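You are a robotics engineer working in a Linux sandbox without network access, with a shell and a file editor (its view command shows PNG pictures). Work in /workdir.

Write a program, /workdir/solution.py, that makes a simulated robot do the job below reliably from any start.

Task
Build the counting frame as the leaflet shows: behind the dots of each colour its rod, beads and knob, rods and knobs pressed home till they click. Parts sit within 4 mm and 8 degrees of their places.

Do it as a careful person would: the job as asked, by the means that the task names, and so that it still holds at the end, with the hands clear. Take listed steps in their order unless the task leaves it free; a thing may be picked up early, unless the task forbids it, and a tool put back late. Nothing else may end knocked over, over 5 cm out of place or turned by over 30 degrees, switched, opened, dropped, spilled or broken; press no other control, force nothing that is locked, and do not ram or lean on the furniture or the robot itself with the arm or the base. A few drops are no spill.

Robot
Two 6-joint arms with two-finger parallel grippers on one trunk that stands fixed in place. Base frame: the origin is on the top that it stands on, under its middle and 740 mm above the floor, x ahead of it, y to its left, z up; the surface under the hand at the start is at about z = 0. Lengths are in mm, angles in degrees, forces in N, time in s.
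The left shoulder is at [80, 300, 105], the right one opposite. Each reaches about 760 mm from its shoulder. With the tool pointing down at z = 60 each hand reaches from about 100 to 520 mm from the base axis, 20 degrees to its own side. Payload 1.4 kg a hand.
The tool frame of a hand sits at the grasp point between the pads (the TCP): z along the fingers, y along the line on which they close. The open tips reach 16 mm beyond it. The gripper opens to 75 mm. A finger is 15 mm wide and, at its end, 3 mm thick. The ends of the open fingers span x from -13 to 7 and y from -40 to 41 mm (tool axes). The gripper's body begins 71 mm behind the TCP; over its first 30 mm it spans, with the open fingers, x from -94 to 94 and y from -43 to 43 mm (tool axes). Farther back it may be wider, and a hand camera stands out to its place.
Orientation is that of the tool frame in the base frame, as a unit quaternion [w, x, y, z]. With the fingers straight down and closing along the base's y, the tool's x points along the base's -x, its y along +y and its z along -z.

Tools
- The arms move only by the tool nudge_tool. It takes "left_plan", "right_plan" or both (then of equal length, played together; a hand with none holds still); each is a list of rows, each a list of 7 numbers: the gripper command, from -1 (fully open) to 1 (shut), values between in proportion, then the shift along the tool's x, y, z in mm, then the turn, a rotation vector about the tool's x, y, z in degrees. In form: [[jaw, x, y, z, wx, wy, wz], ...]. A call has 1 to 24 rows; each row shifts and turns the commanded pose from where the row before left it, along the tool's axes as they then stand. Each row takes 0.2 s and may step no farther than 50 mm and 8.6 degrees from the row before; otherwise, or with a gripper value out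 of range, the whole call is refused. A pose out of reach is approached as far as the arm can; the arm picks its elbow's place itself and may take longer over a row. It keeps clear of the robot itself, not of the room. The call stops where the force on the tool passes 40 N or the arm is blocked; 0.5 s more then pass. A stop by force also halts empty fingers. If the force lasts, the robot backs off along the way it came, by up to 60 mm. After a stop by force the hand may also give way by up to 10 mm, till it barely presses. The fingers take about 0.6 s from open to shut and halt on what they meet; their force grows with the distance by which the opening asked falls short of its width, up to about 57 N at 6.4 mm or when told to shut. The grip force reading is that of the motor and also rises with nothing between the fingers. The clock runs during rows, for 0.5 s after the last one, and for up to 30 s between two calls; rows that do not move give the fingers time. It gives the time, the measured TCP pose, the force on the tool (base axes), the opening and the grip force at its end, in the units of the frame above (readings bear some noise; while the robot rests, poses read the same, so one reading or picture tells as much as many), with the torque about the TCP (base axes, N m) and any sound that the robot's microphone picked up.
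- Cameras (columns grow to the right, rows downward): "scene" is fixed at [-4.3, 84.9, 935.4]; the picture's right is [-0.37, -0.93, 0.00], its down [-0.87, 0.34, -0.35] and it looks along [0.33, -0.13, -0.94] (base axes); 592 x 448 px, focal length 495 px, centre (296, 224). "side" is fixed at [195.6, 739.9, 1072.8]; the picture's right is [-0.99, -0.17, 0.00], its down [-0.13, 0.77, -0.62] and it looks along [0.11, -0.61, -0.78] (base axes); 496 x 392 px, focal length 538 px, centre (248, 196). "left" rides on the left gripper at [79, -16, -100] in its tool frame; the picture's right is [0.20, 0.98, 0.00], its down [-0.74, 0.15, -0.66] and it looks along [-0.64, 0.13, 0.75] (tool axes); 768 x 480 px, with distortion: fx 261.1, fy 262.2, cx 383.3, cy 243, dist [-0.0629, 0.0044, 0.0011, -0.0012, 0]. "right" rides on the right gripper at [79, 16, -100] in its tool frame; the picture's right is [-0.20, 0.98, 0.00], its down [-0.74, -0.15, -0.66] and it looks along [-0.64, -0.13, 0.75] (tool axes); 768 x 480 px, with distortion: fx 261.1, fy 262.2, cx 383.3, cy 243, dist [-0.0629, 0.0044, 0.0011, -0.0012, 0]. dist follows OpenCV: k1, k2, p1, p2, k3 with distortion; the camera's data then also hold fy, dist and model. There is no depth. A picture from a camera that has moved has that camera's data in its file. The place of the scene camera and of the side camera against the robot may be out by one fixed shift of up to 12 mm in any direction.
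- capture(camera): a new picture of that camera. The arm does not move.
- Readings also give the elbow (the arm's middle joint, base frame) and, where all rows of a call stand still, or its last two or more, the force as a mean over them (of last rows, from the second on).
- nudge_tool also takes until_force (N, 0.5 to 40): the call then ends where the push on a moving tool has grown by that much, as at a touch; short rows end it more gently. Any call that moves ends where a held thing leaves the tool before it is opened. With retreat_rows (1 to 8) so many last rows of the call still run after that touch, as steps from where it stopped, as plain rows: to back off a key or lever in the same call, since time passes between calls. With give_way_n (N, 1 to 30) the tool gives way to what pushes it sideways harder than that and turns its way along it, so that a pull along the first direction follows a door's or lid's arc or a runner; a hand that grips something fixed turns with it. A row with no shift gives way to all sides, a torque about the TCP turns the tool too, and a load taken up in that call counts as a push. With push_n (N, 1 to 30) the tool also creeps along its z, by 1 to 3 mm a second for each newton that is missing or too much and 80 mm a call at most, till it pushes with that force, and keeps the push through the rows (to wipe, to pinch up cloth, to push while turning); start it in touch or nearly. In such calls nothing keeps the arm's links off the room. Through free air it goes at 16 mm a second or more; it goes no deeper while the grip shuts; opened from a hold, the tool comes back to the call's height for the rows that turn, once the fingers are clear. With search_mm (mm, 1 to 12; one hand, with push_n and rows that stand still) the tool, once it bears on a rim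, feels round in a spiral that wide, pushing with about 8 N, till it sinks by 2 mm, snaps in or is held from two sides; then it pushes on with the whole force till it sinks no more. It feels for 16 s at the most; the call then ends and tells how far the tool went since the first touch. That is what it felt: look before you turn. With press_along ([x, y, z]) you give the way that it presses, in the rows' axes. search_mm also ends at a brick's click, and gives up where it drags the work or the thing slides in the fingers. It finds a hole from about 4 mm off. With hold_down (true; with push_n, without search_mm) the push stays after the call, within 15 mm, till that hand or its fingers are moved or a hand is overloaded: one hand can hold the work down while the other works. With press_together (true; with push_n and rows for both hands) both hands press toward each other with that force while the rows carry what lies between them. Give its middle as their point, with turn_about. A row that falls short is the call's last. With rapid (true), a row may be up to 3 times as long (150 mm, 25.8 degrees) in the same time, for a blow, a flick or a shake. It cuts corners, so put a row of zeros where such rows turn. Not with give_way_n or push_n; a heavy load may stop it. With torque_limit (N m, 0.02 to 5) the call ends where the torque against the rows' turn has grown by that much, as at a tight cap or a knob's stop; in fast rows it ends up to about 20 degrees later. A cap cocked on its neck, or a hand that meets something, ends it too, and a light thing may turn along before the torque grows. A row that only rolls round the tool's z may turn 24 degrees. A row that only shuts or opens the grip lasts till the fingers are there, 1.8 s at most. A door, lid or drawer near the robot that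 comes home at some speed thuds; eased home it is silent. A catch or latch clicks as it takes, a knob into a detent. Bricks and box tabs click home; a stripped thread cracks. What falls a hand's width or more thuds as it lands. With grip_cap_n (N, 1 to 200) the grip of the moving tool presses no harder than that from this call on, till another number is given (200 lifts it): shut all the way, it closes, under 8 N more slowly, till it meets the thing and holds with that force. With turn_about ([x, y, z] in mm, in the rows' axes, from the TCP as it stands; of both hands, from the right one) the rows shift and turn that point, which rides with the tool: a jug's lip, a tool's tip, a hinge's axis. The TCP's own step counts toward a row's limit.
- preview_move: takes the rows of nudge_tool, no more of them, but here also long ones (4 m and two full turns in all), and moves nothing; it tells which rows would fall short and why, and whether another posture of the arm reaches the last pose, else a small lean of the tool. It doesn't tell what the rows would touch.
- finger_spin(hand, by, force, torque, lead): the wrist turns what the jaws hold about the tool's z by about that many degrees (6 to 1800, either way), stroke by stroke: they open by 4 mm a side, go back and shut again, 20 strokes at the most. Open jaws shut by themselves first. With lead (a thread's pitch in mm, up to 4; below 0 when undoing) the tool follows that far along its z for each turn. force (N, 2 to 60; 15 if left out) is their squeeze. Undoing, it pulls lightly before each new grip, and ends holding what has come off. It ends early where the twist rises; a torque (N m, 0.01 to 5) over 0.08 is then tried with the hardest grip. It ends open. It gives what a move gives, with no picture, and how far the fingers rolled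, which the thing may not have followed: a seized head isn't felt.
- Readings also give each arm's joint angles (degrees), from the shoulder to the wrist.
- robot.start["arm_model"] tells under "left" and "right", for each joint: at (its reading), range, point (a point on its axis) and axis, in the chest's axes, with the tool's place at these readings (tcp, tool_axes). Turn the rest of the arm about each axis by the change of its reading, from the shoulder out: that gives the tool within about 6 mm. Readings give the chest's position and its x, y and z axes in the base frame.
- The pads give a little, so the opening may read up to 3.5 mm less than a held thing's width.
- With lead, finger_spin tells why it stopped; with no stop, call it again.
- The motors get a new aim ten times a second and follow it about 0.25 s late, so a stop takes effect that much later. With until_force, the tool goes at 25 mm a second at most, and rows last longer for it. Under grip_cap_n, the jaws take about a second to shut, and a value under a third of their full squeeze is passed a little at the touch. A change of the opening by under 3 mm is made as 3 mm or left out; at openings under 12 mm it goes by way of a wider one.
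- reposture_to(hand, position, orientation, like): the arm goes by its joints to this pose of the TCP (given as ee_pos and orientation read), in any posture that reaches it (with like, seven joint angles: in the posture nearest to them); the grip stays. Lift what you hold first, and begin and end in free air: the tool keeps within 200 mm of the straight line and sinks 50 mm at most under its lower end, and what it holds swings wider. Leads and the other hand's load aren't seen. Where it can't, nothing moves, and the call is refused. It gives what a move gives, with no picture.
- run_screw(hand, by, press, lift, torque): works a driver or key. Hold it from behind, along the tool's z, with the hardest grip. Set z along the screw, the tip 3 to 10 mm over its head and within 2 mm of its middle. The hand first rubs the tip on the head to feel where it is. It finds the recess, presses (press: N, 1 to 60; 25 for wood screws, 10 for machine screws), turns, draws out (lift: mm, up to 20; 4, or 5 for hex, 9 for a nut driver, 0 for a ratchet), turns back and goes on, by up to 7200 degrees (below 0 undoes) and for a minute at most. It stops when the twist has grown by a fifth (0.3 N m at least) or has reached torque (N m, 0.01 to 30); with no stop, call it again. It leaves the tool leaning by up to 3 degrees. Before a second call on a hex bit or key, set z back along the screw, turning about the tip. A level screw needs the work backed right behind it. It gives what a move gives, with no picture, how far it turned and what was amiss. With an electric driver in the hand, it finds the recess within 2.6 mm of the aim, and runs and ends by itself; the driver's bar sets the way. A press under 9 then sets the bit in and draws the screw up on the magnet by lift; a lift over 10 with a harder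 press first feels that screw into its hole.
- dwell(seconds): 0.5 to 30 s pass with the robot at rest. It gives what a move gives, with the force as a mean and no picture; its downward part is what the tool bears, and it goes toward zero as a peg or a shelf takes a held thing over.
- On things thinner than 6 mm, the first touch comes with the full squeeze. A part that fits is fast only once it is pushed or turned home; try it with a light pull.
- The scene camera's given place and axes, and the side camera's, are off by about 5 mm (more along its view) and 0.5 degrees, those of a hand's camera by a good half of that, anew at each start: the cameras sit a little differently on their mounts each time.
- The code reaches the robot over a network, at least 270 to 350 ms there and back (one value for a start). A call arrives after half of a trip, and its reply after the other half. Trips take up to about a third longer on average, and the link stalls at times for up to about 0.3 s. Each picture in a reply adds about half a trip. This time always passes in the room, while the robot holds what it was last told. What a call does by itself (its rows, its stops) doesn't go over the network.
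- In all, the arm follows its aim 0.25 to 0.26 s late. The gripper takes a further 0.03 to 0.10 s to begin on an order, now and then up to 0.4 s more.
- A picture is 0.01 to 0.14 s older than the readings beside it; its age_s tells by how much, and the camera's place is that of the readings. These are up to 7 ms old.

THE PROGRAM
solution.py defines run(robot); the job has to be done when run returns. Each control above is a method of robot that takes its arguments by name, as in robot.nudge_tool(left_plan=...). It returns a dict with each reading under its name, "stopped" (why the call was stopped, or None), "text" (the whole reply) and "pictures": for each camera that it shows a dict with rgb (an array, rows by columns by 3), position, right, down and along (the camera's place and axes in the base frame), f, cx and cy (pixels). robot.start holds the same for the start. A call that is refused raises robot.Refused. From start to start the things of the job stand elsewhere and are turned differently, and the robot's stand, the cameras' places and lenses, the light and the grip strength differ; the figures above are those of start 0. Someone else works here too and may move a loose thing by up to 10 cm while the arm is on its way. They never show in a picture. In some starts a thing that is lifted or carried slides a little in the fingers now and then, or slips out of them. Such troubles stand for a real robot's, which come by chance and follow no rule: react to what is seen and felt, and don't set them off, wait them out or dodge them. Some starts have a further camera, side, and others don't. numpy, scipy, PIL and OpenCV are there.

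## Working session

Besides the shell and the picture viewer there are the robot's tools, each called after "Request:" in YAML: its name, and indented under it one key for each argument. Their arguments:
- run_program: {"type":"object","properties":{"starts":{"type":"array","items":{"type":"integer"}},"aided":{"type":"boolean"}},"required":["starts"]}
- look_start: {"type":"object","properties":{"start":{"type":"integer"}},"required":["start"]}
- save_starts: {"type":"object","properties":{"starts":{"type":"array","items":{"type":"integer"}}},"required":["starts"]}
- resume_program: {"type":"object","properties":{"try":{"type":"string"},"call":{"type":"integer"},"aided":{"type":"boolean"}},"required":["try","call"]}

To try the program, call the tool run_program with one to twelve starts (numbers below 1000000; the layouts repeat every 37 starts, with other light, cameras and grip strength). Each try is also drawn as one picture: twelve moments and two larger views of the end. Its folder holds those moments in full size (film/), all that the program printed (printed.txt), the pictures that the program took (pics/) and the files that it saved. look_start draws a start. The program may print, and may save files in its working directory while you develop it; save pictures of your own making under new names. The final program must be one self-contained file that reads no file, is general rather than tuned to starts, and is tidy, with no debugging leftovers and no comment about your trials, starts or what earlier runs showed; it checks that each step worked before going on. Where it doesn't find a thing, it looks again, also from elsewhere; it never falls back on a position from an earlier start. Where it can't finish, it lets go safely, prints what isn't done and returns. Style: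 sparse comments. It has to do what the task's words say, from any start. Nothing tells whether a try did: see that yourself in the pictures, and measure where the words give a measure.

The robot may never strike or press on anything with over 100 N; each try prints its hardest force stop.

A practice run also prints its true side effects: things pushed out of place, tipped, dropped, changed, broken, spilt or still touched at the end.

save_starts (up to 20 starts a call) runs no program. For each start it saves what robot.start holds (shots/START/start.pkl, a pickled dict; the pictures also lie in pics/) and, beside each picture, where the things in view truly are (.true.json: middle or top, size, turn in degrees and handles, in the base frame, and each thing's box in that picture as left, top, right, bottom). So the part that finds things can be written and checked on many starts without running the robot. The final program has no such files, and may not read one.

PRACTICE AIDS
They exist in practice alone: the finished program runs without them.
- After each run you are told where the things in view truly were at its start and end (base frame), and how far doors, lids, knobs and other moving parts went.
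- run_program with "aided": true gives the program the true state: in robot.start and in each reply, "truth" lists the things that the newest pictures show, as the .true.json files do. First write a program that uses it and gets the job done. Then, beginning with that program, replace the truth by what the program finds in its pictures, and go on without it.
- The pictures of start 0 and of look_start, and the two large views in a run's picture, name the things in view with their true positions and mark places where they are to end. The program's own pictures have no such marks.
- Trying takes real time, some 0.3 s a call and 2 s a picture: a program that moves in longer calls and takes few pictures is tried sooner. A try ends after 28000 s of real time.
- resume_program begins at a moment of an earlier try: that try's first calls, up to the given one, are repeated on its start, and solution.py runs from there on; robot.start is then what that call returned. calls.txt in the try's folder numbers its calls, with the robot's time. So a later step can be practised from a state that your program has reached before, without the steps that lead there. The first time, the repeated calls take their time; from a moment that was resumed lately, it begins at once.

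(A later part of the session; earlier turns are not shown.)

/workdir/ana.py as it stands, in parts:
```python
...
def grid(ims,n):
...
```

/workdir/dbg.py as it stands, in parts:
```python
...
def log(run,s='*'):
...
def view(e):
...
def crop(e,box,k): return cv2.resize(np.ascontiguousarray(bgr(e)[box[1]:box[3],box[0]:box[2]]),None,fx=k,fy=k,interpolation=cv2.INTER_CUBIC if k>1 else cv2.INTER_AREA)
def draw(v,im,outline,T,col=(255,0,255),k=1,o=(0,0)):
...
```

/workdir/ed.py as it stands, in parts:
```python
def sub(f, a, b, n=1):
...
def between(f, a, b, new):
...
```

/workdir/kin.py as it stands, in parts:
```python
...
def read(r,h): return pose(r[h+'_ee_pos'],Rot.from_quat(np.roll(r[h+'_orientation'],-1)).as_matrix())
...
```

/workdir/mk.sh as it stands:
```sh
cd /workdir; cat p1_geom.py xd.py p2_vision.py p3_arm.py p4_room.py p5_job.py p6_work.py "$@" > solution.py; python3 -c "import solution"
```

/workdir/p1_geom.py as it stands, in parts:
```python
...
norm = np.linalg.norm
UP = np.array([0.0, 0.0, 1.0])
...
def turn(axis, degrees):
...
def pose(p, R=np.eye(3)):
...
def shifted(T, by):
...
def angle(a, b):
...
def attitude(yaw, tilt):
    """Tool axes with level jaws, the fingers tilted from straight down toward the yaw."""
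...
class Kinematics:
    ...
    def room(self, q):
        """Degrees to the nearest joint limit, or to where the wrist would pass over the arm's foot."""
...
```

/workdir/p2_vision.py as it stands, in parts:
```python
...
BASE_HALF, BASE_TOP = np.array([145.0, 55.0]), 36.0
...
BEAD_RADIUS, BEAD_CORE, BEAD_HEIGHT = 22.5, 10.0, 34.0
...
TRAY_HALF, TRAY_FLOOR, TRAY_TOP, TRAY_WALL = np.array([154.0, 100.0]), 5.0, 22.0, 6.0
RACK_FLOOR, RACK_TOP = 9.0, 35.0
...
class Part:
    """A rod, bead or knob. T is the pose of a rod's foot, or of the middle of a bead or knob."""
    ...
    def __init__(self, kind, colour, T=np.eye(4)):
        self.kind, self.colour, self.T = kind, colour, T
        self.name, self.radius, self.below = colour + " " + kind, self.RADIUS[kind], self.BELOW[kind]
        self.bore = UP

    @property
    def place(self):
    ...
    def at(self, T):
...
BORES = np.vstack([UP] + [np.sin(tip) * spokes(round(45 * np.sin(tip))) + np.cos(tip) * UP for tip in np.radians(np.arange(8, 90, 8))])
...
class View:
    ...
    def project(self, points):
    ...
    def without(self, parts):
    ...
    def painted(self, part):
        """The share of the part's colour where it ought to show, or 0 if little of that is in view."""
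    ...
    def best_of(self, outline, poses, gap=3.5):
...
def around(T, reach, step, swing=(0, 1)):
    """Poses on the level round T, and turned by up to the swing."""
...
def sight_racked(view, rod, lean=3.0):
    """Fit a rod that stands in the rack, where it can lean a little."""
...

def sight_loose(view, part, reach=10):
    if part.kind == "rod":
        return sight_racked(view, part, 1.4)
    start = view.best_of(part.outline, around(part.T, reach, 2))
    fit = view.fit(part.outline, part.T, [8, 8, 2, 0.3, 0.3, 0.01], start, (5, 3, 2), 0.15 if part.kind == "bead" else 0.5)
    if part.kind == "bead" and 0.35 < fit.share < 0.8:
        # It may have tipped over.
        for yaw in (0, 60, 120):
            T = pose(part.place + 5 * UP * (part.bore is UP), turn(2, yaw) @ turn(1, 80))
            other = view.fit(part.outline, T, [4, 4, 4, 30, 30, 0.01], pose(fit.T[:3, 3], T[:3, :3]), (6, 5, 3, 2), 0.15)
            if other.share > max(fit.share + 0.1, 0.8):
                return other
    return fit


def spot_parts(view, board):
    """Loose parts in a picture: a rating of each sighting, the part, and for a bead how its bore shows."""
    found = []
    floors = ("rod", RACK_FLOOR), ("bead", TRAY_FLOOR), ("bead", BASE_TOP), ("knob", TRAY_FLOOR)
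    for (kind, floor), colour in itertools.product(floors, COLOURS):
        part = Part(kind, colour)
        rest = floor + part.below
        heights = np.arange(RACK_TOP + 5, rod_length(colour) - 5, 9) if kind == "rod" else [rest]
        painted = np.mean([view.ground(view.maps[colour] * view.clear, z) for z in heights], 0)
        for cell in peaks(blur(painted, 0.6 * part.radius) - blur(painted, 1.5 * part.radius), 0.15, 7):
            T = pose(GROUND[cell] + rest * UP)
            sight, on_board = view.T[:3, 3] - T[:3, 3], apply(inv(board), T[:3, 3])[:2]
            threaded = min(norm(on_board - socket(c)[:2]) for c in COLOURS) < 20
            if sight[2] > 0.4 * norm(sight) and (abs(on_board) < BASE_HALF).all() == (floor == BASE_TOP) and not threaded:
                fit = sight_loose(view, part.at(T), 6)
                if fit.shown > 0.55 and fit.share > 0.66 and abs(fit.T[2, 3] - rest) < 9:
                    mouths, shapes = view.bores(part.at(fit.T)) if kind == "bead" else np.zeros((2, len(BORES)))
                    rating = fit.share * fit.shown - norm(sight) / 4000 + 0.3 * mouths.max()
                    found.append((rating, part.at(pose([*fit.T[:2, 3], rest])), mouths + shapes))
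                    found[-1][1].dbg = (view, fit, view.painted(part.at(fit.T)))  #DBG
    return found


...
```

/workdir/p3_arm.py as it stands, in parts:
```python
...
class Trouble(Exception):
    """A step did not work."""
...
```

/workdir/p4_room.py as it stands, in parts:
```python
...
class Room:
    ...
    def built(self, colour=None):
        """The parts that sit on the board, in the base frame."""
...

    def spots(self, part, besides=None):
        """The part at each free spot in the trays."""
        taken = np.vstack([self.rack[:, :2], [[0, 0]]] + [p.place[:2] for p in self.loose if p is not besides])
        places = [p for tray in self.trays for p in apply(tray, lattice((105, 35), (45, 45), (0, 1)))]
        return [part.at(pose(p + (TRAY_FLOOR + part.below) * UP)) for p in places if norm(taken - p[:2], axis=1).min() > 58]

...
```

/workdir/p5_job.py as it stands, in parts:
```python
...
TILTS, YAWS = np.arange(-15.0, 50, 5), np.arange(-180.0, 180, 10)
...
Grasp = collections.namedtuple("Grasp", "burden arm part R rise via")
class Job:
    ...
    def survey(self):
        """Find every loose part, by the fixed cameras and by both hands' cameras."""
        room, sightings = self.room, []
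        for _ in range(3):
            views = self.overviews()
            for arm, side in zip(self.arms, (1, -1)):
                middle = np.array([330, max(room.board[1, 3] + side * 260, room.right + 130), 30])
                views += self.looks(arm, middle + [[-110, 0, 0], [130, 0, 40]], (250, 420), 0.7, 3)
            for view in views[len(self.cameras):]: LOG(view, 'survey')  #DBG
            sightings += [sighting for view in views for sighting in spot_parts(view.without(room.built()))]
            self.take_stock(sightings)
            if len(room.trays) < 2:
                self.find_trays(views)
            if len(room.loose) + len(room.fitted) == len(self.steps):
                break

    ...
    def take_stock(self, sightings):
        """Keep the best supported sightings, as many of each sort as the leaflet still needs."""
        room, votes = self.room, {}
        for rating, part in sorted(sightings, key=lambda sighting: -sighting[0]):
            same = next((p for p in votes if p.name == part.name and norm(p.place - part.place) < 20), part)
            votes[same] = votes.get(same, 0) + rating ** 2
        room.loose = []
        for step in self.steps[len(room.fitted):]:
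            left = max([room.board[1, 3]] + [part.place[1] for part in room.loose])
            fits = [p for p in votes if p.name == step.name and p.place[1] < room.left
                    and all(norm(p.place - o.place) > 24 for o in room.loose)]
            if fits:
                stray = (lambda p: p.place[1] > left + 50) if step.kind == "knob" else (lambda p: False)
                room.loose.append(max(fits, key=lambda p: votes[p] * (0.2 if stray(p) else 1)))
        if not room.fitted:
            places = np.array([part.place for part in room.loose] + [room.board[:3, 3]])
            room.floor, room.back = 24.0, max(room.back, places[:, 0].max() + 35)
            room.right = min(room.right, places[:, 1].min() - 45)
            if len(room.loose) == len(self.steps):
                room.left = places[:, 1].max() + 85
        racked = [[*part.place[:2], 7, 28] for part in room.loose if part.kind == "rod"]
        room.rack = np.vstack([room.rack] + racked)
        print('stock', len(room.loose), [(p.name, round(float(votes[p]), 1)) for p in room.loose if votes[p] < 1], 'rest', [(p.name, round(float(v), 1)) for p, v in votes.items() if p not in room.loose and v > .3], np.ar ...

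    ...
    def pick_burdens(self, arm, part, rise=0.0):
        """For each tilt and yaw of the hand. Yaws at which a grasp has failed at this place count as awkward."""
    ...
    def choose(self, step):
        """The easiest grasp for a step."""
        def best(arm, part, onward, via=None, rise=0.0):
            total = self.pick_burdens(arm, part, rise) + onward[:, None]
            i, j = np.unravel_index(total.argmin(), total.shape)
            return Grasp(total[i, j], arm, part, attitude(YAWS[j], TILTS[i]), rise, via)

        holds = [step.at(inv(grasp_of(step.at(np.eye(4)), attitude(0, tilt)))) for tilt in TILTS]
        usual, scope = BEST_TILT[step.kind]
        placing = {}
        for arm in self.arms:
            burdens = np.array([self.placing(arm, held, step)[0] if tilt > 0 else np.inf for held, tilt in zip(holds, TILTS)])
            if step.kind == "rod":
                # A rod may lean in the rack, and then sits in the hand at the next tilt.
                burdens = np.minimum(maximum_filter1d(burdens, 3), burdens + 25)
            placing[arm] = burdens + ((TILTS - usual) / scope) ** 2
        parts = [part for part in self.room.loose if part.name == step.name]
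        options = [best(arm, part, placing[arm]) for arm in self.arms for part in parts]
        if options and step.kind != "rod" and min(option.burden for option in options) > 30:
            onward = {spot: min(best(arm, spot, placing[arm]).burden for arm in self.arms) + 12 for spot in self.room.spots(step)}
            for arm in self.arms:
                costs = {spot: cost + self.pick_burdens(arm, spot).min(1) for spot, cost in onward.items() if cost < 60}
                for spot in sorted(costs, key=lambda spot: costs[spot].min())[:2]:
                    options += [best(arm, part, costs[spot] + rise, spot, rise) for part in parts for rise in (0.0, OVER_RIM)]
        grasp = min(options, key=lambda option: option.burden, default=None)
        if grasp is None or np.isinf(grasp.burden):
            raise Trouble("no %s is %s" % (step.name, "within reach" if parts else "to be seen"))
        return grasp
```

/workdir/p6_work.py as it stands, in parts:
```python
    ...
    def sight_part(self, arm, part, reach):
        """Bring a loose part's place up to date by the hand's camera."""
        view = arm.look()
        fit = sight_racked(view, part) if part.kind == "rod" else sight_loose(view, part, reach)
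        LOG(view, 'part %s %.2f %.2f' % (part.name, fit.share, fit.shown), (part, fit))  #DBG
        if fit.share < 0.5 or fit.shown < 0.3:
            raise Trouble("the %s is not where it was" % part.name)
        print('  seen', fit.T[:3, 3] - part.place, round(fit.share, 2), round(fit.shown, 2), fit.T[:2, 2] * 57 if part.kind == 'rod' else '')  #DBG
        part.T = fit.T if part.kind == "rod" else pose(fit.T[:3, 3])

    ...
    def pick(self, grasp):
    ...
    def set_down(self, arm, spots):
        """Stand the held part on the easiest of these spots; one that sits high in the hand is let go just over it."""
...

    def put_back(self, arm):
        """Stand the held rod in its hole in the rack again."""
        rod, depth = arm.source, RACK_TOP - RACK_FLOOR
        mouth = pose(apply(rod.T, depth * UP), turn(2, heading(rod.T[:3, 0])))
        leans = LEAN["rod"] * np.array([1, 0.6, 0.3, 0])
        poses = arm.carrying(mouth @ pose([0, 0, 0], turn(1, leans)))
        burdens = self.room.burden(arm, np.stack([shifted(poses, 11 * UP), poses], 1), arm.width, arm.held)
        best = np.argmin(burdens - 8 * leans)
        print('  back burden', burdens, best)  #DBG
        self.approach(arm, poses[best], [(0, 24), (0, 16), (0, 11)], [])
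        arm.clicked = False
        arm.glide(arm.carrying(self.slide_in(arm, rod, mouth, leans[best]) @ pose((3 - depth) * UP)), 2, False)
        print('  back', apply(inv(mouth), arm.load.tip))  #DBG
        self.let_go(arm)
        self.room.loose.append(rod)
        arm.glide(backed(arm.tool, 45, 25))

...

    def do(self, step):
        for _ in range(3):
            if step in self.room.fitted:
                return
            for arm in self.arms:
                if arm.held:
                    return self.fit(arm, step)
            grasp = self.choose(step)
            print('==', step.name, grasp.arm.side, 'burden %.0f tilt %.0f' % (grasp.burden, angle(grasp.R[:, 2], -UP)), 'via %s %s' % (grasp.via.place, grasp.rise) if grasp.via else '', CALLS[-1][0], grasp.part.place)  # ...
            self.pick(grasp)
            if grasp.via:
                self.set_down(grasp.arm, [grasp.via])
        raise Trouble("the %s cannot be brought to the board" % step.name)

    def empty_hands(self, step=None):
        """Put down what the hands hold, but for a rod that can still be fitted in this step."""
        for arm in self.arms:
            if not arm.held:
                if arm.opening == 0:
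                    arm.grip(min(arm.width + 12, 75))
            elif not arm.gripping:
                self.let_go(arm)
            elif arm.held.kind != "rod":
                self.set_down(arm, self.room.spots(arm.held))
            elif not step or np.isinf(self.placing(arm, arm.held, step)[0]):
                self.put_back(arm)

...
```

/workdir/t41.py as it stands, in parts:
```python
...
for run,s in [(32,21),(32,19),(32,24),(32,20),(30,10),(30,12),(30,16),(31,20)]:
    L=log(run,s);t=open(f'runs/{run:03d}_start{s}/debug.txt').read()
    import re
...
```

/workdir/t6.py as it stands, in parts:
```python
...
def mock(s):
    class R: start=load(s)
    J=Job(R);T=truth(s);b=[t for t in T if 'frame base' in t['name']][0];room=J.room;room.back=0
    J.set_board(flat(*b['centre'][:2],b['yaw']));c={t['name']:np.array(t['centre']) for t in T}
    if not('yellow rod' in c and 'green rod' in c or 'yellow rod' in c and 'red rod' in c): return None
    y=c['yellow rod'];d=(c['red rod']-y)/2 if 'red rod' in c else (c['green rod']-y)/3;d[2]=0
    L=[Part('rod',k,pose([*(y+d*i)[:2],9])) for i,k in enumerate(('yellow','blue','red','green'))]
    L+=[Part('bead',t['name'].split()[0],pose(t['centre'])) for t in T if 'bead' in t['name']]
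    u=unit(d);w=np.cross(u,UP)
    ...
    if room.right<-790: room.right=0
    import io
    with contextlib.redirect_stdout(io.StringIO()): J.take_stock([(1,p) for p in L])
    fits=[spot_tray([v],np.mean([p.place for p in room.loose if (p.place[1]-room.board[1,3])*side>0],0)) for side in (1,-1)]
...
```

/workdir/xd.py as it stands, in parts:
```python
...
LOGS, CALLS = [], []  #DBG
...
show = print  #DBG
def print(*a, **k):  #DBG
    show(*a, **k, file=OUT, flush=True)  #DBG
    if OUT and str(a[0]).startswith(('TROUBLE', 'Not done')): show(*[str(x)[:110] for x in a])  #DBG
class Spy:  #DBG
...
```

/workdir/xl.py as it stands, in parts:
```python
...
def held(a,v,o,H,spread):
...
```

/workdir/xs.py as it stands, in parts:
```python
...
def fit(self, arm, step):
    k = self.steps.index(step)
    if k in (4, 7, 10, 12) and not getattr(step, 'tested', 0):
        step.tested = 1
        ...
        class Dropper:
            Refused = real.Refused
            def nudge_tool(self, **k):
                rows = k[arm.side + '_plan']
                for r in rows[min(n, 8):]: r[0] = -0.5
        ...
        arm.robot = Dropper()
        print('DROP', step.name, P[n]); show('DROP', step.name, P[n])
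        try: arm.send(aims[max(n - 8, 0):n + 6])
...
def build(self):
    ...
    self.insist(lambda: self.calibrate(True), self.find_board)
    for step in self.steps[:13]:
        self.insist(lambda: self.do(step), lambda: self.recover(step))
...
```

View /workdir/v/a.png

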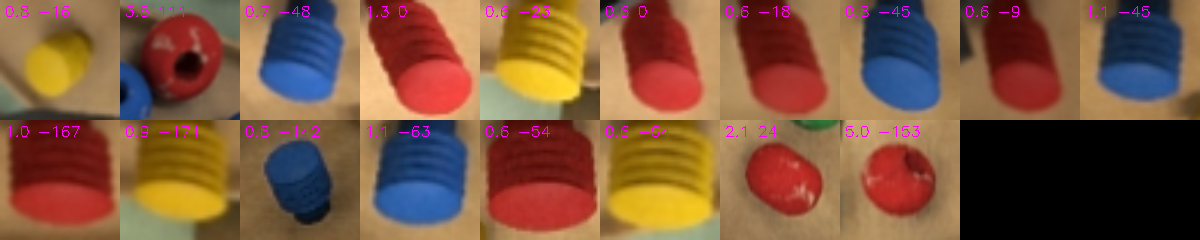

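```bash
cd /workdir && cat > e.py <<'EOF'
from ed import *
between('p2_vision.py','def sight_loose(','def spot_parts(','''def sight_loose(view, part, reach, tipped):
    """Fit a loose part within reach of its place. tipped: a bead may lie on its side."""
    if part.kind == "rod":
        return sight_racked(view, part, 1.4)
    start = view.best_of(part.outline, around(part.T, reach, 2))
    fit = view.fit(part.outline, part.T, [8, 8, 2, 0.3, 0.3, 0.01], start, (5, 3, 2), 0.15 if part.kind == "bead" else 0.5)
    if tipped and part.kind == "bead" and 0.35 < fit.share < 0.8:
        for R in turn(2, [0, 60, 120]) @ turn(1, 80):
            T = pose(part.place + 2 * UP, R)
            lying = view.fit(part.outline, T, [4, 4, 4, 30, 30, 0.01], pose(fit.T[:3, 3], R), (6, 5, 3, 2), 0.15)
            if lying.share > max(fit.share + 0.1, 0.8):
                return lying
    return fit


''')
sub('p2_vision.py','''def spot_parts(view, board):
    """Loose parts in a picture: a rating of each sighting, the part, and for a bead how its bore shows."""
    found = []
    floors = ("rod", RACK_FLOOR), ("bead", TRAY_FLOOR), ("bead", BASE_TOP), ("knob", TRAY_FLOOR)
''','''def spot_parts(view, board, begun):
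    """Loose parts in a picture: a rating of each sighting, the part, and the signs of a bead's bore.

    Once the work has begun, a bead may have fallen, and lie on its side or on the board."""
    found = []
    floors = [("rod", RACK_FLOOR), ("bead", TRAY_FLOOR), ("knob", TRAY_FLOOR)] + [("bead", BASE_TOP)] * begun
''')
sub('p2_vision.py','sight_loose(view, part.at(T), 6)','sight_loose(view, part.at(T), 6, begun)')
sub('p2_vision.py','''                    found[-1][1].dbg = (view, fit, view.painted(part.at(fit.T)))  #DBG
''','')
sub('p2_vision.py','''        self.bore = UP
''','''        # The way that the bore of a bead runs, if it has tipped over.
        self.tipped = None
''')
sub('p5_job.py','spot_parts(view.without(room.built()))]','spot_parts(view.without(room.built()), room.board, bool(room.fitted))]')
sub('p5_job.py','''        room, votes = self.room, {}
        for rating, part in sorted(sightings, key=lambda sighting: -sighting[0]):
            same = next((p for p in votes if p.name == part.name and norm(p.place - part.place) < 20), part)
            votes[same] = votes.get(same, 0) + rating ** 2
        room.loose = []
''','''        room, votes, bores = self.room, {}, {}
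        for rating, part, signs in sorted(sightings, key=lambda sighting: -sighting[0]):
            same = next((p for p in votes if p.name == part.name and norm(p.place - part.place) < 20), part)
            votes[same], bores[same] = votes.get(same, 0) + rating ** 2, bores.get(same, 0) + signs
        for part, signs in bores.items():
            part.tipped = BORES[signs.argmax()] if signs.max() > 1.25 * signs[BORES[:, 2] > 0.95].max() else None
        room.loose = []
''')
sub('p5_job.py',"print('stock', len(room.loose),","print('stock', len(room.loose), [(p.name, p.place, p.tipped) for p in room.loose if p.tipped is not None or p.place[2] > 40],")
sub('p5_job.py','''        parts = [part for part in self.room.loose if part.name == step.name]
''','''        parts = [part for part in self.room.loose if part.name == step.name and part.tipped is None]
''')
sub('p6_work.py','sight_loose(view, part, reach)','sight_loose(view, part, reach, part.tipped is not None)')
sub('p6_work.py','''    def put_back(self, arm):
''','''    def stand_up(self, bead):
        """Take a bead that has tipped over across its bore, and let it go turned as far upright as may be."""
        bead.T = shifted(bead.T, (BEAD_RADIUS - bead.below) * UP)
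        bores = bead.tipped @ attitude(YAWS, TILTS[:, None])
        tips = np.degrees(np.arccos(abs(bores @ attitude(0, TILTS)[:, 2].T).clip(0, 1)))
        spots = [spot.at(shifted(spot.T, (BEAD_RADIUS - bead.below) * UP)) for spot in self.room.spots(bead)]
        options = []
        for arm in self.arms:
            taking = (self.pick_burdens(arm, bead) + (15 * bores[..., 1]) ** 2)[..., None] + (tips / 6) ** 2
            for spot in spots + [bead]:
                total = taking + self.pick_burdens(arm, spot).min(1) + 25 * (spot is bead)
                i, j, k = np.unravel_index(total.argmin(), total.shape)
                options.append((Grasp(total[i, j, k], arm, bead, attitude(YAWS[j], TILTS[i]), 0.0, spot), TILTS[k], tips[i, j, k]))
        grasp, tilt, left = min(options, key=lambda option: option[0].burden)
        print('== UP', bead.name, grasp.arm.side, 'burden %.0f' % grasp.burden, bead.place, 'tip %.0f' % angle(bead.tipped, UP), 'left %.0f' % left, 'tilts', angle(grasp.R[:, 2], -UP), tilt, grasp.via.place, CALLS[-1][0])  #DBG
        if np.isinf(grasp.burden):
            raise Trouble("the %s lies on its side out of reach" % bead.name)
        self.pick(grasp)
        grasp.arm.held.T = pose(grasp.arm.held.place, attitude(0, tilt).T)
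        self.set_down(grasp.arm, [grasp.via])
        self.survey()

    def put_back(self, arm):
''')
between('p6_work.py','    def do(self','    def empty_hands(','''    def do(self, step):
        for _ in range(6):
            if step in self.room.fitted:
                return
            for arm in self.arms:
                if arm.held:
                    return self.fit(arm, step)
            parts = [part for part in self.room.loose if part.name == step.name]
            if parts and all(part.tipped is not None for part in parts):
                self.stand_up(parts[0])
                continue
            grasp = self.choose(step)
            print('==', step.name, grasp.arm.side, 'burden %.0f tilt %.0f' % (grasp.burden, angle(grasp.R[:, 2], -UP)), 'via %s %s' % (grasp.via.place, grasp.rise) if grasp.via else '', CALLS[-1][0], grasp.part.place)  #DBG
            self.pick(grasp)
            if grasp.via:
                self.set_down(grasp.arm, [grasp.via])
        raise Trouble("the %s cannot be brought to the board" % step.name)

''')
sub('p4_room.py','def spots(self, part, besides=None):','def spots(self, part):')
sub('p4_room.py','for p in self.loose if p is not besides])','for p in self.loose])')
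sub('t6.py','[(1,p) for p in L]','[(1,p,np.zeros(len(BORES))) for p in L]')
sub('xs.py','            Refused = real.Refused\n','            Refused = real.Refused\n            start = real.start\n')
sub('xs.py',"print('DROP', step.name, P[n]); show('DROP', step.name, P[n])","print('DROP', step.name, P[n])")
sub('xs.py',"if k in (4, 7, 10, 12) and","if k in (4, 6, 7, 9, 10, 12) and")
sub('xs.py',"self.steps[:13]","self.steps[:14]")
sub('xd.py',"str(a[0]).startswith(('TROUBLE', 'Not done')): show(*[str(x)[:110] for x in a])","str(a[0]).startswith(('TROUBLE', 'Not done')) and 'purpose' not in str(a): show(*[str(x)[:90] for x in a])")
EOF
python3 e.py; grep -n "spots(" p*.py | cut -c1-150; sh mk.sh xs.py
```

```text
p4_room.py:20:    def spots(self, part):
p5_job.py:273:            onward = {spot: min(best(arm, spot, placing[arm]).burden for arm in self.arms) + 12 for spot in self.room.spots(step)}
p6_work.py:190:        spots = [spot.at(shifted(spot.T, (BEAD_RADIUS - bead.below) * UP)) for spot in self.room.spots(bead)]
p6_work.py:390:                self.set_down(arm, self.room.spots(arm.held))
```

Request:
run_program:
  starts: [0,4,7,15,21,30]
  aided: true

```text
start 0: the program ran to its end; ended at 2521 s after 897 calls; force stops 0; side effects: none; picture: runs/043_start0/film.png
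truly, at the start (base frame, mm): counting frame base middle [341.0, -7.0, 18.0], turned -156.0 degrees; red dough bead middle [396.0, 277.0, 22.0], turned 92.0 degrees; yellow dough bead middle [270.0, -212.0, 22.0], turned 137.0 degrees; yellow dough bead middle [249.0, 270.0, 22.0], turned -80.0 degrees; green dough bead middle [323.0, 271.0, 22.0], turned -174.0 degrees; green dough bead middle [471.0, 277.0, 22.0], turned -33.0 degrees; green dough bead middle [274.0, -290.0, 22.0], turned 106.0 degrees; blue dough bead middle [248.0, 187.0, 22.0], turned -127.0 degrees; blue dough bead middle [326.0, 188.0, 22.0], turned 14.0 degrees; blue dough bead middle [470.0, 196.0, 22.0], turned 155.0 degrees; blue dough bead middle [397.0, 194.0, 22.0], turned -64.0 degrees; red rod middle [483.0, -276.0, 43.0], turned -90.0 degrees; red knob middle [346.0, -292.0, 20.0], turned -90.0 degrees; yellow rod middle [483.0, -180.0, 60.0], turned -90.0 degrees; yellow knob middle [413.0, -212.0, 20.0], turned -90.0 degrees; green rod middle [483.0, -324.0, 77.0], turned -90.0 degrees
truly, at the end (base frame, mm): counting frame base middle [341.0, -7.0, 18.0], turned -156.0 degrees; red dough bead middle [440.0, 29.0, 53.0], turned 180.0 degrees; yellow dough bead middle [376.0, 1.0, 53.0], turned 165.0 degrees; yellow dough bead middle [376.0, 1.0, 87.0], turned -5.0 degrees; green dough bead middle [312.0, -28.0, 87.0], turned 124.0 degrees; green dough bead middle [311.0, -26.0, 53.0], turned -103.0 degrees; green dough bead middle [439.0, -260.0, 28.0], turned -1.0 degrees; blue dough bead middle [248.0, 188.0, 22.0], turned -127.0 degrees; blue dough bead middle [326.0, 187.0, 22.0], turned 14.0 degrees; blue dough bead middle [470.0, 197.0, 22.0], turned 155.0 degrees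; blue dough bead middle [394.0, 198.0, 22.0], turned -61.0 degrees; red rod middle [440.0, 29.0, 52.0], turned 0.0 degrees; red knob middle [346.0, -292.0, 20.0], turned -90.0 degrees; yellow rod middle [376.0, 1.0, 69.0], turned -98.0 degrees; yellow knob middle [443.0, -186.0, 20.0], turned -175.0 degrees; green rod middle [312.0, -27.0, 86.0], turned -79.0 degrees
TROUBLE the yellow bead is not where it was 1132.2 117
TROUBLE the yellow bead is not where it was 1234.8 128
TROUBLE the yellow bead does not go on its rod 1467.7 157
TROUBLE something keeps the fingers from the green bead 2145.9 240
TROUBLE something keeps the fingers from the green bead 2241.9 252
TROUBLE something keeps the fingers from the green bead 2342.0 264
TROUBLE something keeps the fingers from the green bead 2429.0 276
TROUBLE something keeps the fingers from the green bead 2513.6 288
Not done: green bead, blue bead, blue bead, blue bead, blue bead, red knob, yellow knob, g

start 4: the program ran to its end; ended at 2813 s after 1033 calls; force stops 0; side effects: none; picture: runs/043_start4/film.png
truly, at the start (base frame, mm): counting frame base middle [365.0, -227.0, 18.0], turned -175.0 degrees; red dough bead middle [376.0, 59.0, 22.0], turned 99.0 degrees; yellow dough bead middle [232.0, -420.0, 22.0], turned 134.0 degrees; yellow dough bead middle [232.0, 34.0, 22.0], turned -73.0 degrees; green dough bead middle [305.0, 43.0, 22.0], turned -167.0 degrees; green dough bead middle [451.0, 68.0, 22.0], turned -26.0 degrees; green dough bead middle [231.0, -499.0, 22.0], turned 103.0 degrees; blue dough bead middle [241.0, -48.0, 22.0], turned -120.0 degrees; blue dough bead middle [318.0, -39.0, 22.0], turned 21.0 degrees; blue dough bead middle [460.0, -13.0, 22.0],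 turned 162.0 degrees; blue dough bead middle [387.0, -24.0, 22.0], turned -57.0 degrees; red rod middle [440.0, -497.0, 43.0], turned -93.0 degrees; red knob middle [303.0, -505.0, 20.0], turned -93.0 degrees; yellow rod middle [446.0, -401.0, 60.0], turned -93.0 degrees; yellow knob middle [374.0, -429.0, 20.0], turned -93.0 degrees; green rod middle [438.0, -545.0, 77.0], turned -93.0 degrees
truly, at the end (base frame, mm): counting frame base middle [365.0, -228.0, 18.0], turned -175.0 degrees; red dough bead middle [469.0, -226.0, 53.0], turned 54.0 degrees; yellow dough bead middle [400.0, -231.0, 53.0], turned 123.0 degrees; yellow dough bead middle [401.0, -232.0, 87.0], turned 115.0 degrees; green dough bead middle [330.0, -237.0, 53.0], turned -6.0 degrees; green dough bead middle [331.0, -238.0, 121.0], turned -2.0 degrees; green dough bead middle [331.0, -238.0, 87.0], turned 155.0 degrees; blue dough bead middle [260.0, -243.0, 121.0], turned -115.0 degrees; blue dough bead middle [261.0, -243.0, 53.0], turned 6.0 degrees; blue dough bead middle [261.0, -244.0, 155.0], turned 131.0 degrees; blue dough bead middle [261.0, -242.0, 87.0], turned -93.0 degrees; red rod middle [470.0, -226.0, 52.0], turned -72.0 degrees; red knob middle [305.0, -509.0, 20.0], turned -90.0 degrees; yellow rod middle [400.0, -232.0, 69.0], turned -84.0 degrees; yellow knob middle [374.0, -429.0, 20.0], turned -93.0 degrees; green rod middle [330.0, -237.0, 86.0], turned 66.0 degrees
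TROUBLE the yellow bead does not go on its rod 1068.5 117
TROUBLE the green bead does not go on its rod 1635.9 198
TROUBLE the blue bead is not where it was 2258.7 283
TROUBLE the blue bead is not where it was 2372.2 293
TROUBLE the blue bead is not where it was 2480.4 304
TROUBLE the blue bead is not where it was 2591.0 314
Not done: red knob, yellow knob, green knob, blue knob

start 7: the program ran to its end; ended at 2422 s after 888 calls; force stops 0; side effects: none; picture: runs/043_start7/film.png
truly, at the start (base frame, mm): counting frame base middle [251.0, -28.0, 18.0], turned 38.0 degrees; red dough bead middle [396.0, 293.0, 22.0], turned 92.0 degrees; yellow dough bead middle [228.0, -251.0, 22.0], turned 139.0 degrees; yellow dough bead middle [250.0, 287.0, 22.0], turned -80.0 degrees; green dough bead middle [324.0, 287.0, 22.0], turned -174.0 degrees; green dough bead middle [471.0, 293.0, 22.0], turned -33.0 degrees; green dough bead middle [235.0, -329.0, 22.0], turned 108.0 degrees; blue dough bead middle [248.0, 204.0, 22.0], turned -127.0 degrees; blue dough bead middle [327.0, 204.0, 22.0], turned 14.0 degrees; blue dough bead middle [471.0, 212.0, 22.0], turned 155.0 degrees; blue dough bead middle [397.0, 211.0, 22.0], turned -64.0 degrees; red rod middle [443.0, -306.0, 43.0], turned -88.0 degrees; red knob middle [307.0, -328.0, 20.0], turned -88.0 degrees; yellow rod middle [439.0, -210.0, 60.0], turned -88.0 degrees; yellow knob middle [370.0, -245.0, 20.0], turned -88.0 degrees; green rod middle [445.0, -354.0, 77.0], turned -88.0 degrees
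truly, at the end (base frame, mm): counting frame base middle [251.0, -28.0, 18.0], turned 38.0 degrees; red dough bead middle [164.0, -88.0, 53.0], turned 95.0 degrees; yellow dough bead middle [220.0, -44.0, 87.0], turned -36.0 degrees; yellow dough bead middle [220.0, -44.0, 53.0], turned 152.0 degrees; green dough bead middle [274.0, 0.0, 53.0], turned 136.0 degrees; green dough bead middle [274.0, -1.0, 121.0], turned 17.0 degrees; green dough bead middle [275.0, -1.0, 87.0], turned -162.0 degrees; blue dough bead middle [328.0, 43.0, 155.0], turned -90.0 degrees; blue dough bead middle [328.0, 43.0, 121.0], turned 18.0 degrees; blue dough bead middle [328.0, 42.0, 53.0], turned 117.0 degrees; blue dough bead middle [329.0, 43.0, 87.0], turned -94.0 degrees; red rod middle [164.0, -88.0, 52.0], turned -47.0 degrees; red knob middle [306.0, -328.0, 20.0], turned -88.0 degrees; yellow rod middle [219.0, -45.0, 69.0], turned -138.0 degrees; yellow knob middle [370.0, -245.0, 20.0], turned -88.0 degrees; green rod middle [274.0, -1.0, 86.0], turned -39.0 degrees
Not done: red knob, yellow knob, green knob, blue knob

start 15: the program ran to its end; ended at 2263 s after 796 calls; force stops 0; side effects: none; picture: runs/043_start15/film.png
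truly, at the start (base frame, mm): counting frame base middle [244.0, -105.0, 18.0], turned -172.0 degrees; red dough bead middle [390.0, 172.0, 22.0], turned 87.0 degrees; yellow dough bead middle [249.0, -266.0, 22.0], turned 135.0 degrees; yellow dough bead middle [244.0, 178.0, 22.0], turned -85.0 degrees; green dough bead middle [317.0, 172.0, 22.0], turned -179.0 degrees; green dough bead middle [465.0, 165.0, 22.0], turned -38.0 degrees; green dough bead middle [250.0, -345.0, 22.0], turned 104.0 degrees; blue dough bead middle [235.0, 95.0, 22.0], turned -132.0 degrees; blue dough bead middle [313.0, 89.0, 22.0], turned 9.0 degrees; blue dough bead middle [457.0, 84.0, 22.0], turned 150.0 degrees; blue dough bead middle [384.0, 89.0, 22.0], turned -69.0 degrees; red rod middle [459.0, -338.0, 43.0], turned -92.0 degrees; red knob middle [322.0, -349.0, 20.0], turned -92.0 degrees; yellow rod middle [463.0, -242.0, 60.0], turned -92.0 degrees; yellow knob middle [392.0, -271.0, 20.0], turned -92.0 degrees; green rod middle [457.0, -386.0, 77.0], turned -92.0 degrees
truly, at the end (base frame, mm): counting frame base middle [244.0, -105.0, 18.0], turned -172.0 degrees; red dough bead middle [348.0, -98.0, 53.0], turned -8.0 degrees; yellow dough bead middle [280.0, -108.0, 53.0], turned -176.0 degrees; yellow dough bead middle [280.0, -107.0, 87.0], turned -167.0 degrees; green dough bead middle [210.0, -118.0, 53.0], turned 104.0 degrees; green dough bead middle [210.0, -117.0, 87.0], turned -157.0 degrees; green dough bead middle [527.0, 136.0, 18.0], turned -28.0 degrees; blue dough bead middle [231.0, 115.0, 22.0], turned -150.0 degrees; blue dough bead middle [311.0, 89.0, 22.0], turned 9.0 degrees; blue dough bead middle [455.0, 83.0, 22.0], turned 150.0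 degrees; blue dough bead middle [382.0, 89.0, 22.0], turned -69.0 degrees; red rod middle [349.0, -98.0, 52.0], turned -52.0 degrees; red knob middle [322.0, -349.0, 20.0], turned -92.0 degrees; yellow rod middle [279.0, -107.0, 69.0], turned -62.0 degrees; yellow knob middle [392.0, -272.0, 20.0], turned -92.0 degrees; green rod middle [210.0, -117.0, 86.0], turned 67.0 degrees
TROUBLE the yellow bead is not where it was 1150.1 110
TROUBLE the yellow bead is not where it was 1251.2 122
TROUBLE no green bead is within reach 2006.2 212
TROUBLE no green bead is within reach 2089.4 221
TROUBLE no green bead is within reach 2169.1 230
TROUBLE no green bead is within reach 2245.7 239
Not done: green bead, blue bead, blue bead, blue bead, blue bead, red knob, yellow knob, g

start 21: the program ran to its end; ended at 2993 s after 1113 calls; force stops 0; side effects: none; picture: runs/043_start21/film.png
truly, at the start (base frame, mm): counting frame base middle [252.0, -271.0, 18.0], turned -91.0 degrees; red dough bead middle [307.0, 44.0, 22.0], turned 90.0 degrees; yellow dough bead middle [152.0, -522.0, 22.0], turned 133.0 degrees; yellow dough bead middle [160.0, 43.0, 22.0], turned -82.0 degrees; green dough bead middle [234.0, 41.0, 22.0], turned -176.0 degrees; green dough bead middle [382.0, 41.0, 22.0], turned -35.0 degrees; green dough bead middle [151.0, -601.0, 22.0], turned 102.0 degrees; blue dough bead middle [156.0, -39.0, 22.0], turned -129.0 degrees; blue dough bead middle [234.0, -42.0, 22.0], turned 12.0 degrees; blue dough bead middle [378.0, -40.0, 22.0], turned 153.0 degrees; blue dough bead middle [305.0, -39.0, 22.0], turned -66.0 degrees; red rod middle [360.0, -601.0, 43.0], turned -94.0 degrees; red knob middle [222.0, -607.0, 20.0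], turned -94.0 degrees; yellow rod middle [367.0, -505.0, 60.0], turned -94.0 degrees; yellow knob middle [295.0, -532.0, 20.0], turned -94.0 degrees; green rod middle [357.0, -649.0, 77.0], turned -94.0 degrees
truly, at the end (base frame, mm): counting frame base middle [250.0, -271.0, 18.0], turned -90.0 degrees; red dough bead middle [257.0, -165.0, 53.0], turned 78.0 degrees; yellow dough bead middle [258.0, -236.0, 53.0], turned -127.0 degrees; yellow dough bead middle [258.0, -236.0, 87.0], turned -164.0 degrees; green dough bead middle [258.0, -306.0, 121.0], turned -69.0 degrees; green dough bead middle [258.0, -306.0, 53.0], turned -128.0 degrees; green dough bead middle [258.0, -306.0, 87.0], turned 158.0 degrees; blue dough bead middle [257.0, -376.0, 155.0], turned -57.0 degrees; blue dough bead middle [257.0, -376.0, 87.0], turned -76.0 degrees; blue dough bead middle [257.0, -376.0, 121.0], turned -45.0 degrees; blue dough bead middle [256.0, -376.0, 53.0], turned -119.0 degrees; red rod middle [258.0, -166.0, 52.0], turned -22.0 degrees; red knob middle [218.0, -608.0, 20.0], turned -93.0 degrees; yellow rod middle [258.0, -236.0, 69.0], turned -34.0 degrees; yellow knob middle [289.0, -532.0, 20.0], turned -93.0 degrees; green rod middle [257.0, -306.0, 86.0], turned -85.0 degrees
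TROUBLE something keeps the fingers from the green rod 428.0 21
TROUBLE the green bead is not where it was 1528.2 170
TROUBLE the green bead is not where it was 1629.5 183
TROUBLE something keeps the fingers from the green bead 2047.3 230
Not done: red knob, yellow knob, green knob, blue knob

start 30: the program ran to its end; ended at 1550 s after 547 calls; force stops 0; side effects: count bead yellow2 broken; picture: runs/043_start30/film.png
truly, at the start (base frame, mm): counting frame base middle [252.0, -143.0, 18.0], turned -91.0 degrees; red dough bead middle [315.0, 166.0, 22.0], turned 91.0 degrees; yellow dough bead middle [220.0, -374.0, 22.0], turned 138.0 degrees; yellow dough bead middle [168.0, 162.0, 22.0], turned -81.0 degrees; green dough bead middle [242.0, 161.0, 22.0], turned -175.0 degrees; green dough bead middle [390.0, 164.0, 22.0], turned -34.0 degrees; green dough bead middle [226.0, -452.0, 22.0], turned 107.0 degrees; blue dough bead middle [165.0, 79.0, 22.0], turned -128.0 degrees; blue dough bead middle [244.0, 78.0, 22.0], turned 13.0 degrees; blue dough bead middle [388.0, 83.0, 22.0], turned 154.0 degrees; blue dough bead middle [314.0, 83.0, 22.0], turned -65.0 degrees; red rod middle [434.0, -432.0, 43.0], turned -89.0 degrees; red knob middle [297.0, -452.0, 20.0], turned -89.0 degrees; yellow rod middle [432.0, -336.0, 60.0], turned -89.0 degrees; yellow knob middle [362.0, -370.0, 20.0], turned -89.0 degrees; green rod middle [435.0, -480.0, 77.0], turned -89.0 degrees
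truly, at the end (base frame, mm): counting frame base middle [252.0, -143.0, 18.0], turned -91.0 degrees; red dough bead middle [260.0, -39.0, 53.0], turned -38.0 degrees; yellow dough bead middle [258.0, -108.0, 53.0], turned 171.0 degrees; yellow dough bead middle [217.0, 55.0, 24.0], turned 166.0 degrees; green dough bead middle [242.0, 161.0, 22.0], turned -175.0 degrees; green dough bead middle [390.0, 164.0, 22.0], turned -34.0 degrees; green dough bead middle [226.0, -452.0, 22.0], turned 107.0 degrees; blue dough bead middle [165.0, 79.0, 22.0], turned -128.0 degrees; blue dough bead middle [237.0, 96.0, 22.0], turned 11.0 degrees; blue dough bead middle [388.0, 83.0, 22.0], turned 154.0 degrees; blue dough bead middle [320.0, 88.0, 22.0], turned -76.0 degrees; red rod middle [260.0, -38.0, 52.0], turned -19.0 degrees; red knob middle [297.0, -452.0, 20.0], turned -89.0 degrees; yellow rod middle [259.0, -108.0, 69.0], turned -19.0 degrees; yellow knob middle [362.0, -370.0, 20.0], turned -89.0 degrees; green rod middle [258.0, -178.0, 86.0], turned -30.0 degrees
TROUBLE the yellow bead is not where it was 1188.1 114
TROUBLE the yellow bead is not where it was 1301.3 128
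TROUBLE the yellow bead is not where it was 1426.2 141
TROUBLE the yellow bead is not where it was 1538.6 154
Not done: yellow bead, green bead, green bead, green bead, blue bead, blue bead, blue bead
```

```bash
cd /workdir; for s in 0 4 7 15 21 30; do echo "-- $s"; grep -E "^== UP|^DROP|TROUBLE" runs/043_start$s/debug.txt | grep -v purpose | sed -E 's/TROUBLE (the|something)//; s/ +/ /g' | cut -c1-105 | tr '\n' ';'; echo; done
```

```text
-- 0
DROP red bead [419.5 91.5 128.1];== UP red bead left burden 107 [430.2 172.8 27.5] tip 88 left 47 tilts 5.0 40.0 [399.7 288.5 27.5] 723.9;DROP yellow bead [284.6 232.2 131.2];== UP yellow bead left burden 210 [288.2 215.5 27.5] tip 64 left 47 tilts 29.999999999999993 -10.0 [259.8; yellow bead is not where it was 1132.2 117;== UP yellow bead left burden 345 [289.9 216.1 27.5] tip 88 left 65 tilts 34.99999999999999 -15.0 [399.7 ; yellow bead is not where it was 1234.8 128;== UP yellow bead left burden 354 [289.6 214.9 27.5] tip 88 left 69 tilts 14.999999999999998 -15.0 [399.7; yellow bead does not go on its rod 1467.7 157;== UP yellow bead left burden 49 [402.9 280.9 27.5] tip 88 left 38 tilts 35.0 -15.0 [259.8 283.5 27.5] 15;== UP yellow bead left burden 5 [262.9 282.8 27.5] tip 40 left 2 tilts 25.000000000000004 -15.0 [399.7 28;DROP green bead [ 350.7 -207.5 175.1];== UP green bead right burden 59 [ 451.4 -251.2 27.5] tip 72 left 34 tilts 25.0 -15.0 [ 274.8 -199.8 27.5; keeps the fingers from the green bead 2145.9 240;== UP green bead right burden 89 [ 450. -251.9 27.5] tip 72 left 34 tilts 25.0 -15.0 [ 274.8 -199.8 27.5]; keeps the fingers from the green bead 2241.9 252;== UP green bead right burden 108 [ 451.6 -251.6 27.5] tip 72 left 32 tilts 25.0 -15.0 [ 274.8 -199.8 27.; keeps the fingers from the green bead 2342.0 264;==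 UP green bead right burden 110 [ 450.9 -251. 27.5] tip 72 left 37 tilts 14.999999999999998 35.0 [ 309.; keeps the fingers from the green bead 2429.0 276;== UP green bead right burden 131 [ 451.8 -250.4 27.5] tip 80 left 40 tilts 5.0 40.0 [ 309.9 -244.6 27.5]; keeps the fingers from the green bead 2513.6 288;
-- 4
DROP red bead [417.8 -29.9 95.4];DROP yellow bead [326.4 -64.5 139.2]; yellow bead does not go on its rod 1068.5 117;DROP green bead [ 344.9 -118.5 216. ];DROP green bead [437.1 -9.5 164.5]; green bead does not go on its rod 1635.9 198;DROP blue bead [375.6 -46.9 106. ];DROP blue bead [ 269.7 -220.4 232.3]; blue bead is not where it was 2258.7 283; blue bead is not where it was 2372.2 293; blue bead is not where it was 2480.4 304; blue bead is not where it was 2591.0 314;
-- 7
DROP red bead [196.4 -38.1 181.1];DROP yellow bead [ 255.2 -158.1 164.7];DROP green bead [319.1 82.3 245.7];== UP green bead right burden 28 [454.1 -27.6 27.5] tip 80 left 30 tilts 35.0 -15.0 [ 225.5 -300.8 27.5] ;DROP green bead [ 249.9 -265.7 137.8];DROP blue bead [331.7 138.8 163.5];DROP blue bead [294.5 122.7 175.4];== UP blue bead left burden 2 [165.1 113.5 27.5] tip 40 left 1 tilts 10.0 30.0 [398.2 244.2 27.5] 2221.0;
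-- 15
DROP red bead [348.4 -36.9 123.6];DROP yellow bead [254.4 -76.3 170. ];== UP yellow bead left burden 65 [216.1 76.1 27.5] tip 88 left 33 tilts 40.0 -15.0 [246.1 184.5 27.5] 111; yellow bead is not where it was 1150.1 110;== UP yellow bead left burden 90 [215.1 75.1 27.5] tip 88 left 33 tilts 40.0 -15.0 [385.8 176.7 27.5] 122; yellow bead is not where it was 1251.2 122;== UP yellow bead left burden 108 [215.2 75.1 27.5] tip 80 left 25 tilts 14.999999999999998 40.0 [385.8 1;DROP green bead [ 220.7 -168.9 184.3];DROP green bead [395.1 -84.6 234.9];TROUBLE no green bead is within reach 2006.2 212;TROUBLE no green bead is within reach 2089.4 221;TROUBLE no green bead is within reach 2169.1 230;TROUBLE no green bead is within reach 2245.7 239;
-- 21
 keeps the fingers from the green rod 428.0 21;DROP red bead [312.8 -15.1 84. ];DROP yellow bead [214.7 25.4 126.2];DROP green bead [ 300.1 -118.4 128.1];== UP green bead left burden 3 [308.6 -69.5 27.5] tip 48 left 4 tilts 35.0 -10.0 [225.4 33.9 27.5] 1501.2; green bead is not where it was 1528.2 170;== UP green bead left burden 33 [313. -68.2 27.5] tip 48 left 4 tilts 35.0 -10.0 [190.4 34.2 27.5] 1599.9; green bead is not where it was 1629.5 183;== UP green bead left burden 49 [306.3 -68.3 27.5] tip 48 left 22 tilts 25.000000000000004 -10.0 [225.4 3;DROP green bead [ 267.6 -238.4 177.3];== UP green bead right burden 67 [ 437.3 -448. 27.5] tip 64 left 23 tilts 29.999999999999996 -15.0 [ 166.; keeps the fingers from the green bead 2047.3 230;== UP green bead right burden 96 [ 438.2 -448.5 27.5] tip 64 left 23 tilts 29.999999999999996 -15.0 [ 166;DROP blue bead [ 387.4 -139.3 111.7];DROP blue bead [ 317.6 -173.1 257. ];== UP blue bead right burden 70 [ 375.2 -148.1 27.5] tip 64 left 44 tilts 5.0 -15.0 [ 166.3 -514.6 27.5] ;
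-- 30
DROP red bead [262.6 -2. 132.1];== UP red bead left burden 31 [276.9 69.8 27.5] tip 64 left 19 tilts 9.999999999999998 35.0 [314.7 166.3 ;DROP yellow bead [234.8 2.4 164.1];== UP yellow bead left burden 46 [213.8 52.3 27.5] tip 72 left 18 tilts 40.0 -15.0 [314.7 166.3 27.5] 116; yellow bead is not where it was 1188.1 114;== UP yellow bead left burden 119 [211.6 54.2 27.5] tip 80 left 34 tilts 34.99999999999999 -15.0 [314.7 1; yellow bead is not where it was 1301.3 128;== UP yellow bead left burden 67 [214. 54.6 27.5] tip 80 left 28 tilts 40.0 -15.0 [314.7 166.3 27.5] 1400; yellow bead is not where it was 1426.2 141;== UP yellow bead left burden 121 [214.5 54.3 27.5] tip 80 left 32 tilts 40.0 -15.0 [314.7 166.3 27.5] 15; yellow bead is not where it was 1538.6 154;
```

```bash
cd /workdir && cat > t58.py <<'EOF'
from dbg import *
import sys,re
run=int(sys.argv[1]);ims=[]
for s in sys.argv[2:]:
    L=log(run,s)
    for m in re.finditer(r'TROUBLE (.*bead is not where it was|something keeps.*bead) (\S+) (\d+)',open(f'runs/{run:03d}_start{s}/debug.txt').read()):
        e=L[int(m.group(3))-1];v=view(e);p=Part(*e['what']);u=v.project(p.place[None])[0];w=90
        box=(int(np.clip(u[0]-w,0,768-2*w)),int(np.clip(u[1]-w,0,480-2*w)));box+=(box[0]+2*w,box[1]+2*w);k=1.25
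        im=crop(e,box,k);draw(v,im,p.outline,p.T,k=k,o=box[:2]);cv2.putText(im,'%s %d %s'%(s,e['time'],e['tag'][-9:]),(4,16),0,.5,(255,0,255),2);ims.append(im)
cv2.imwrite('v/a.png',grid(ims,7))
EOF
python3 t58.py 43 0 4 15 21 30
```

```text
(no output)
```

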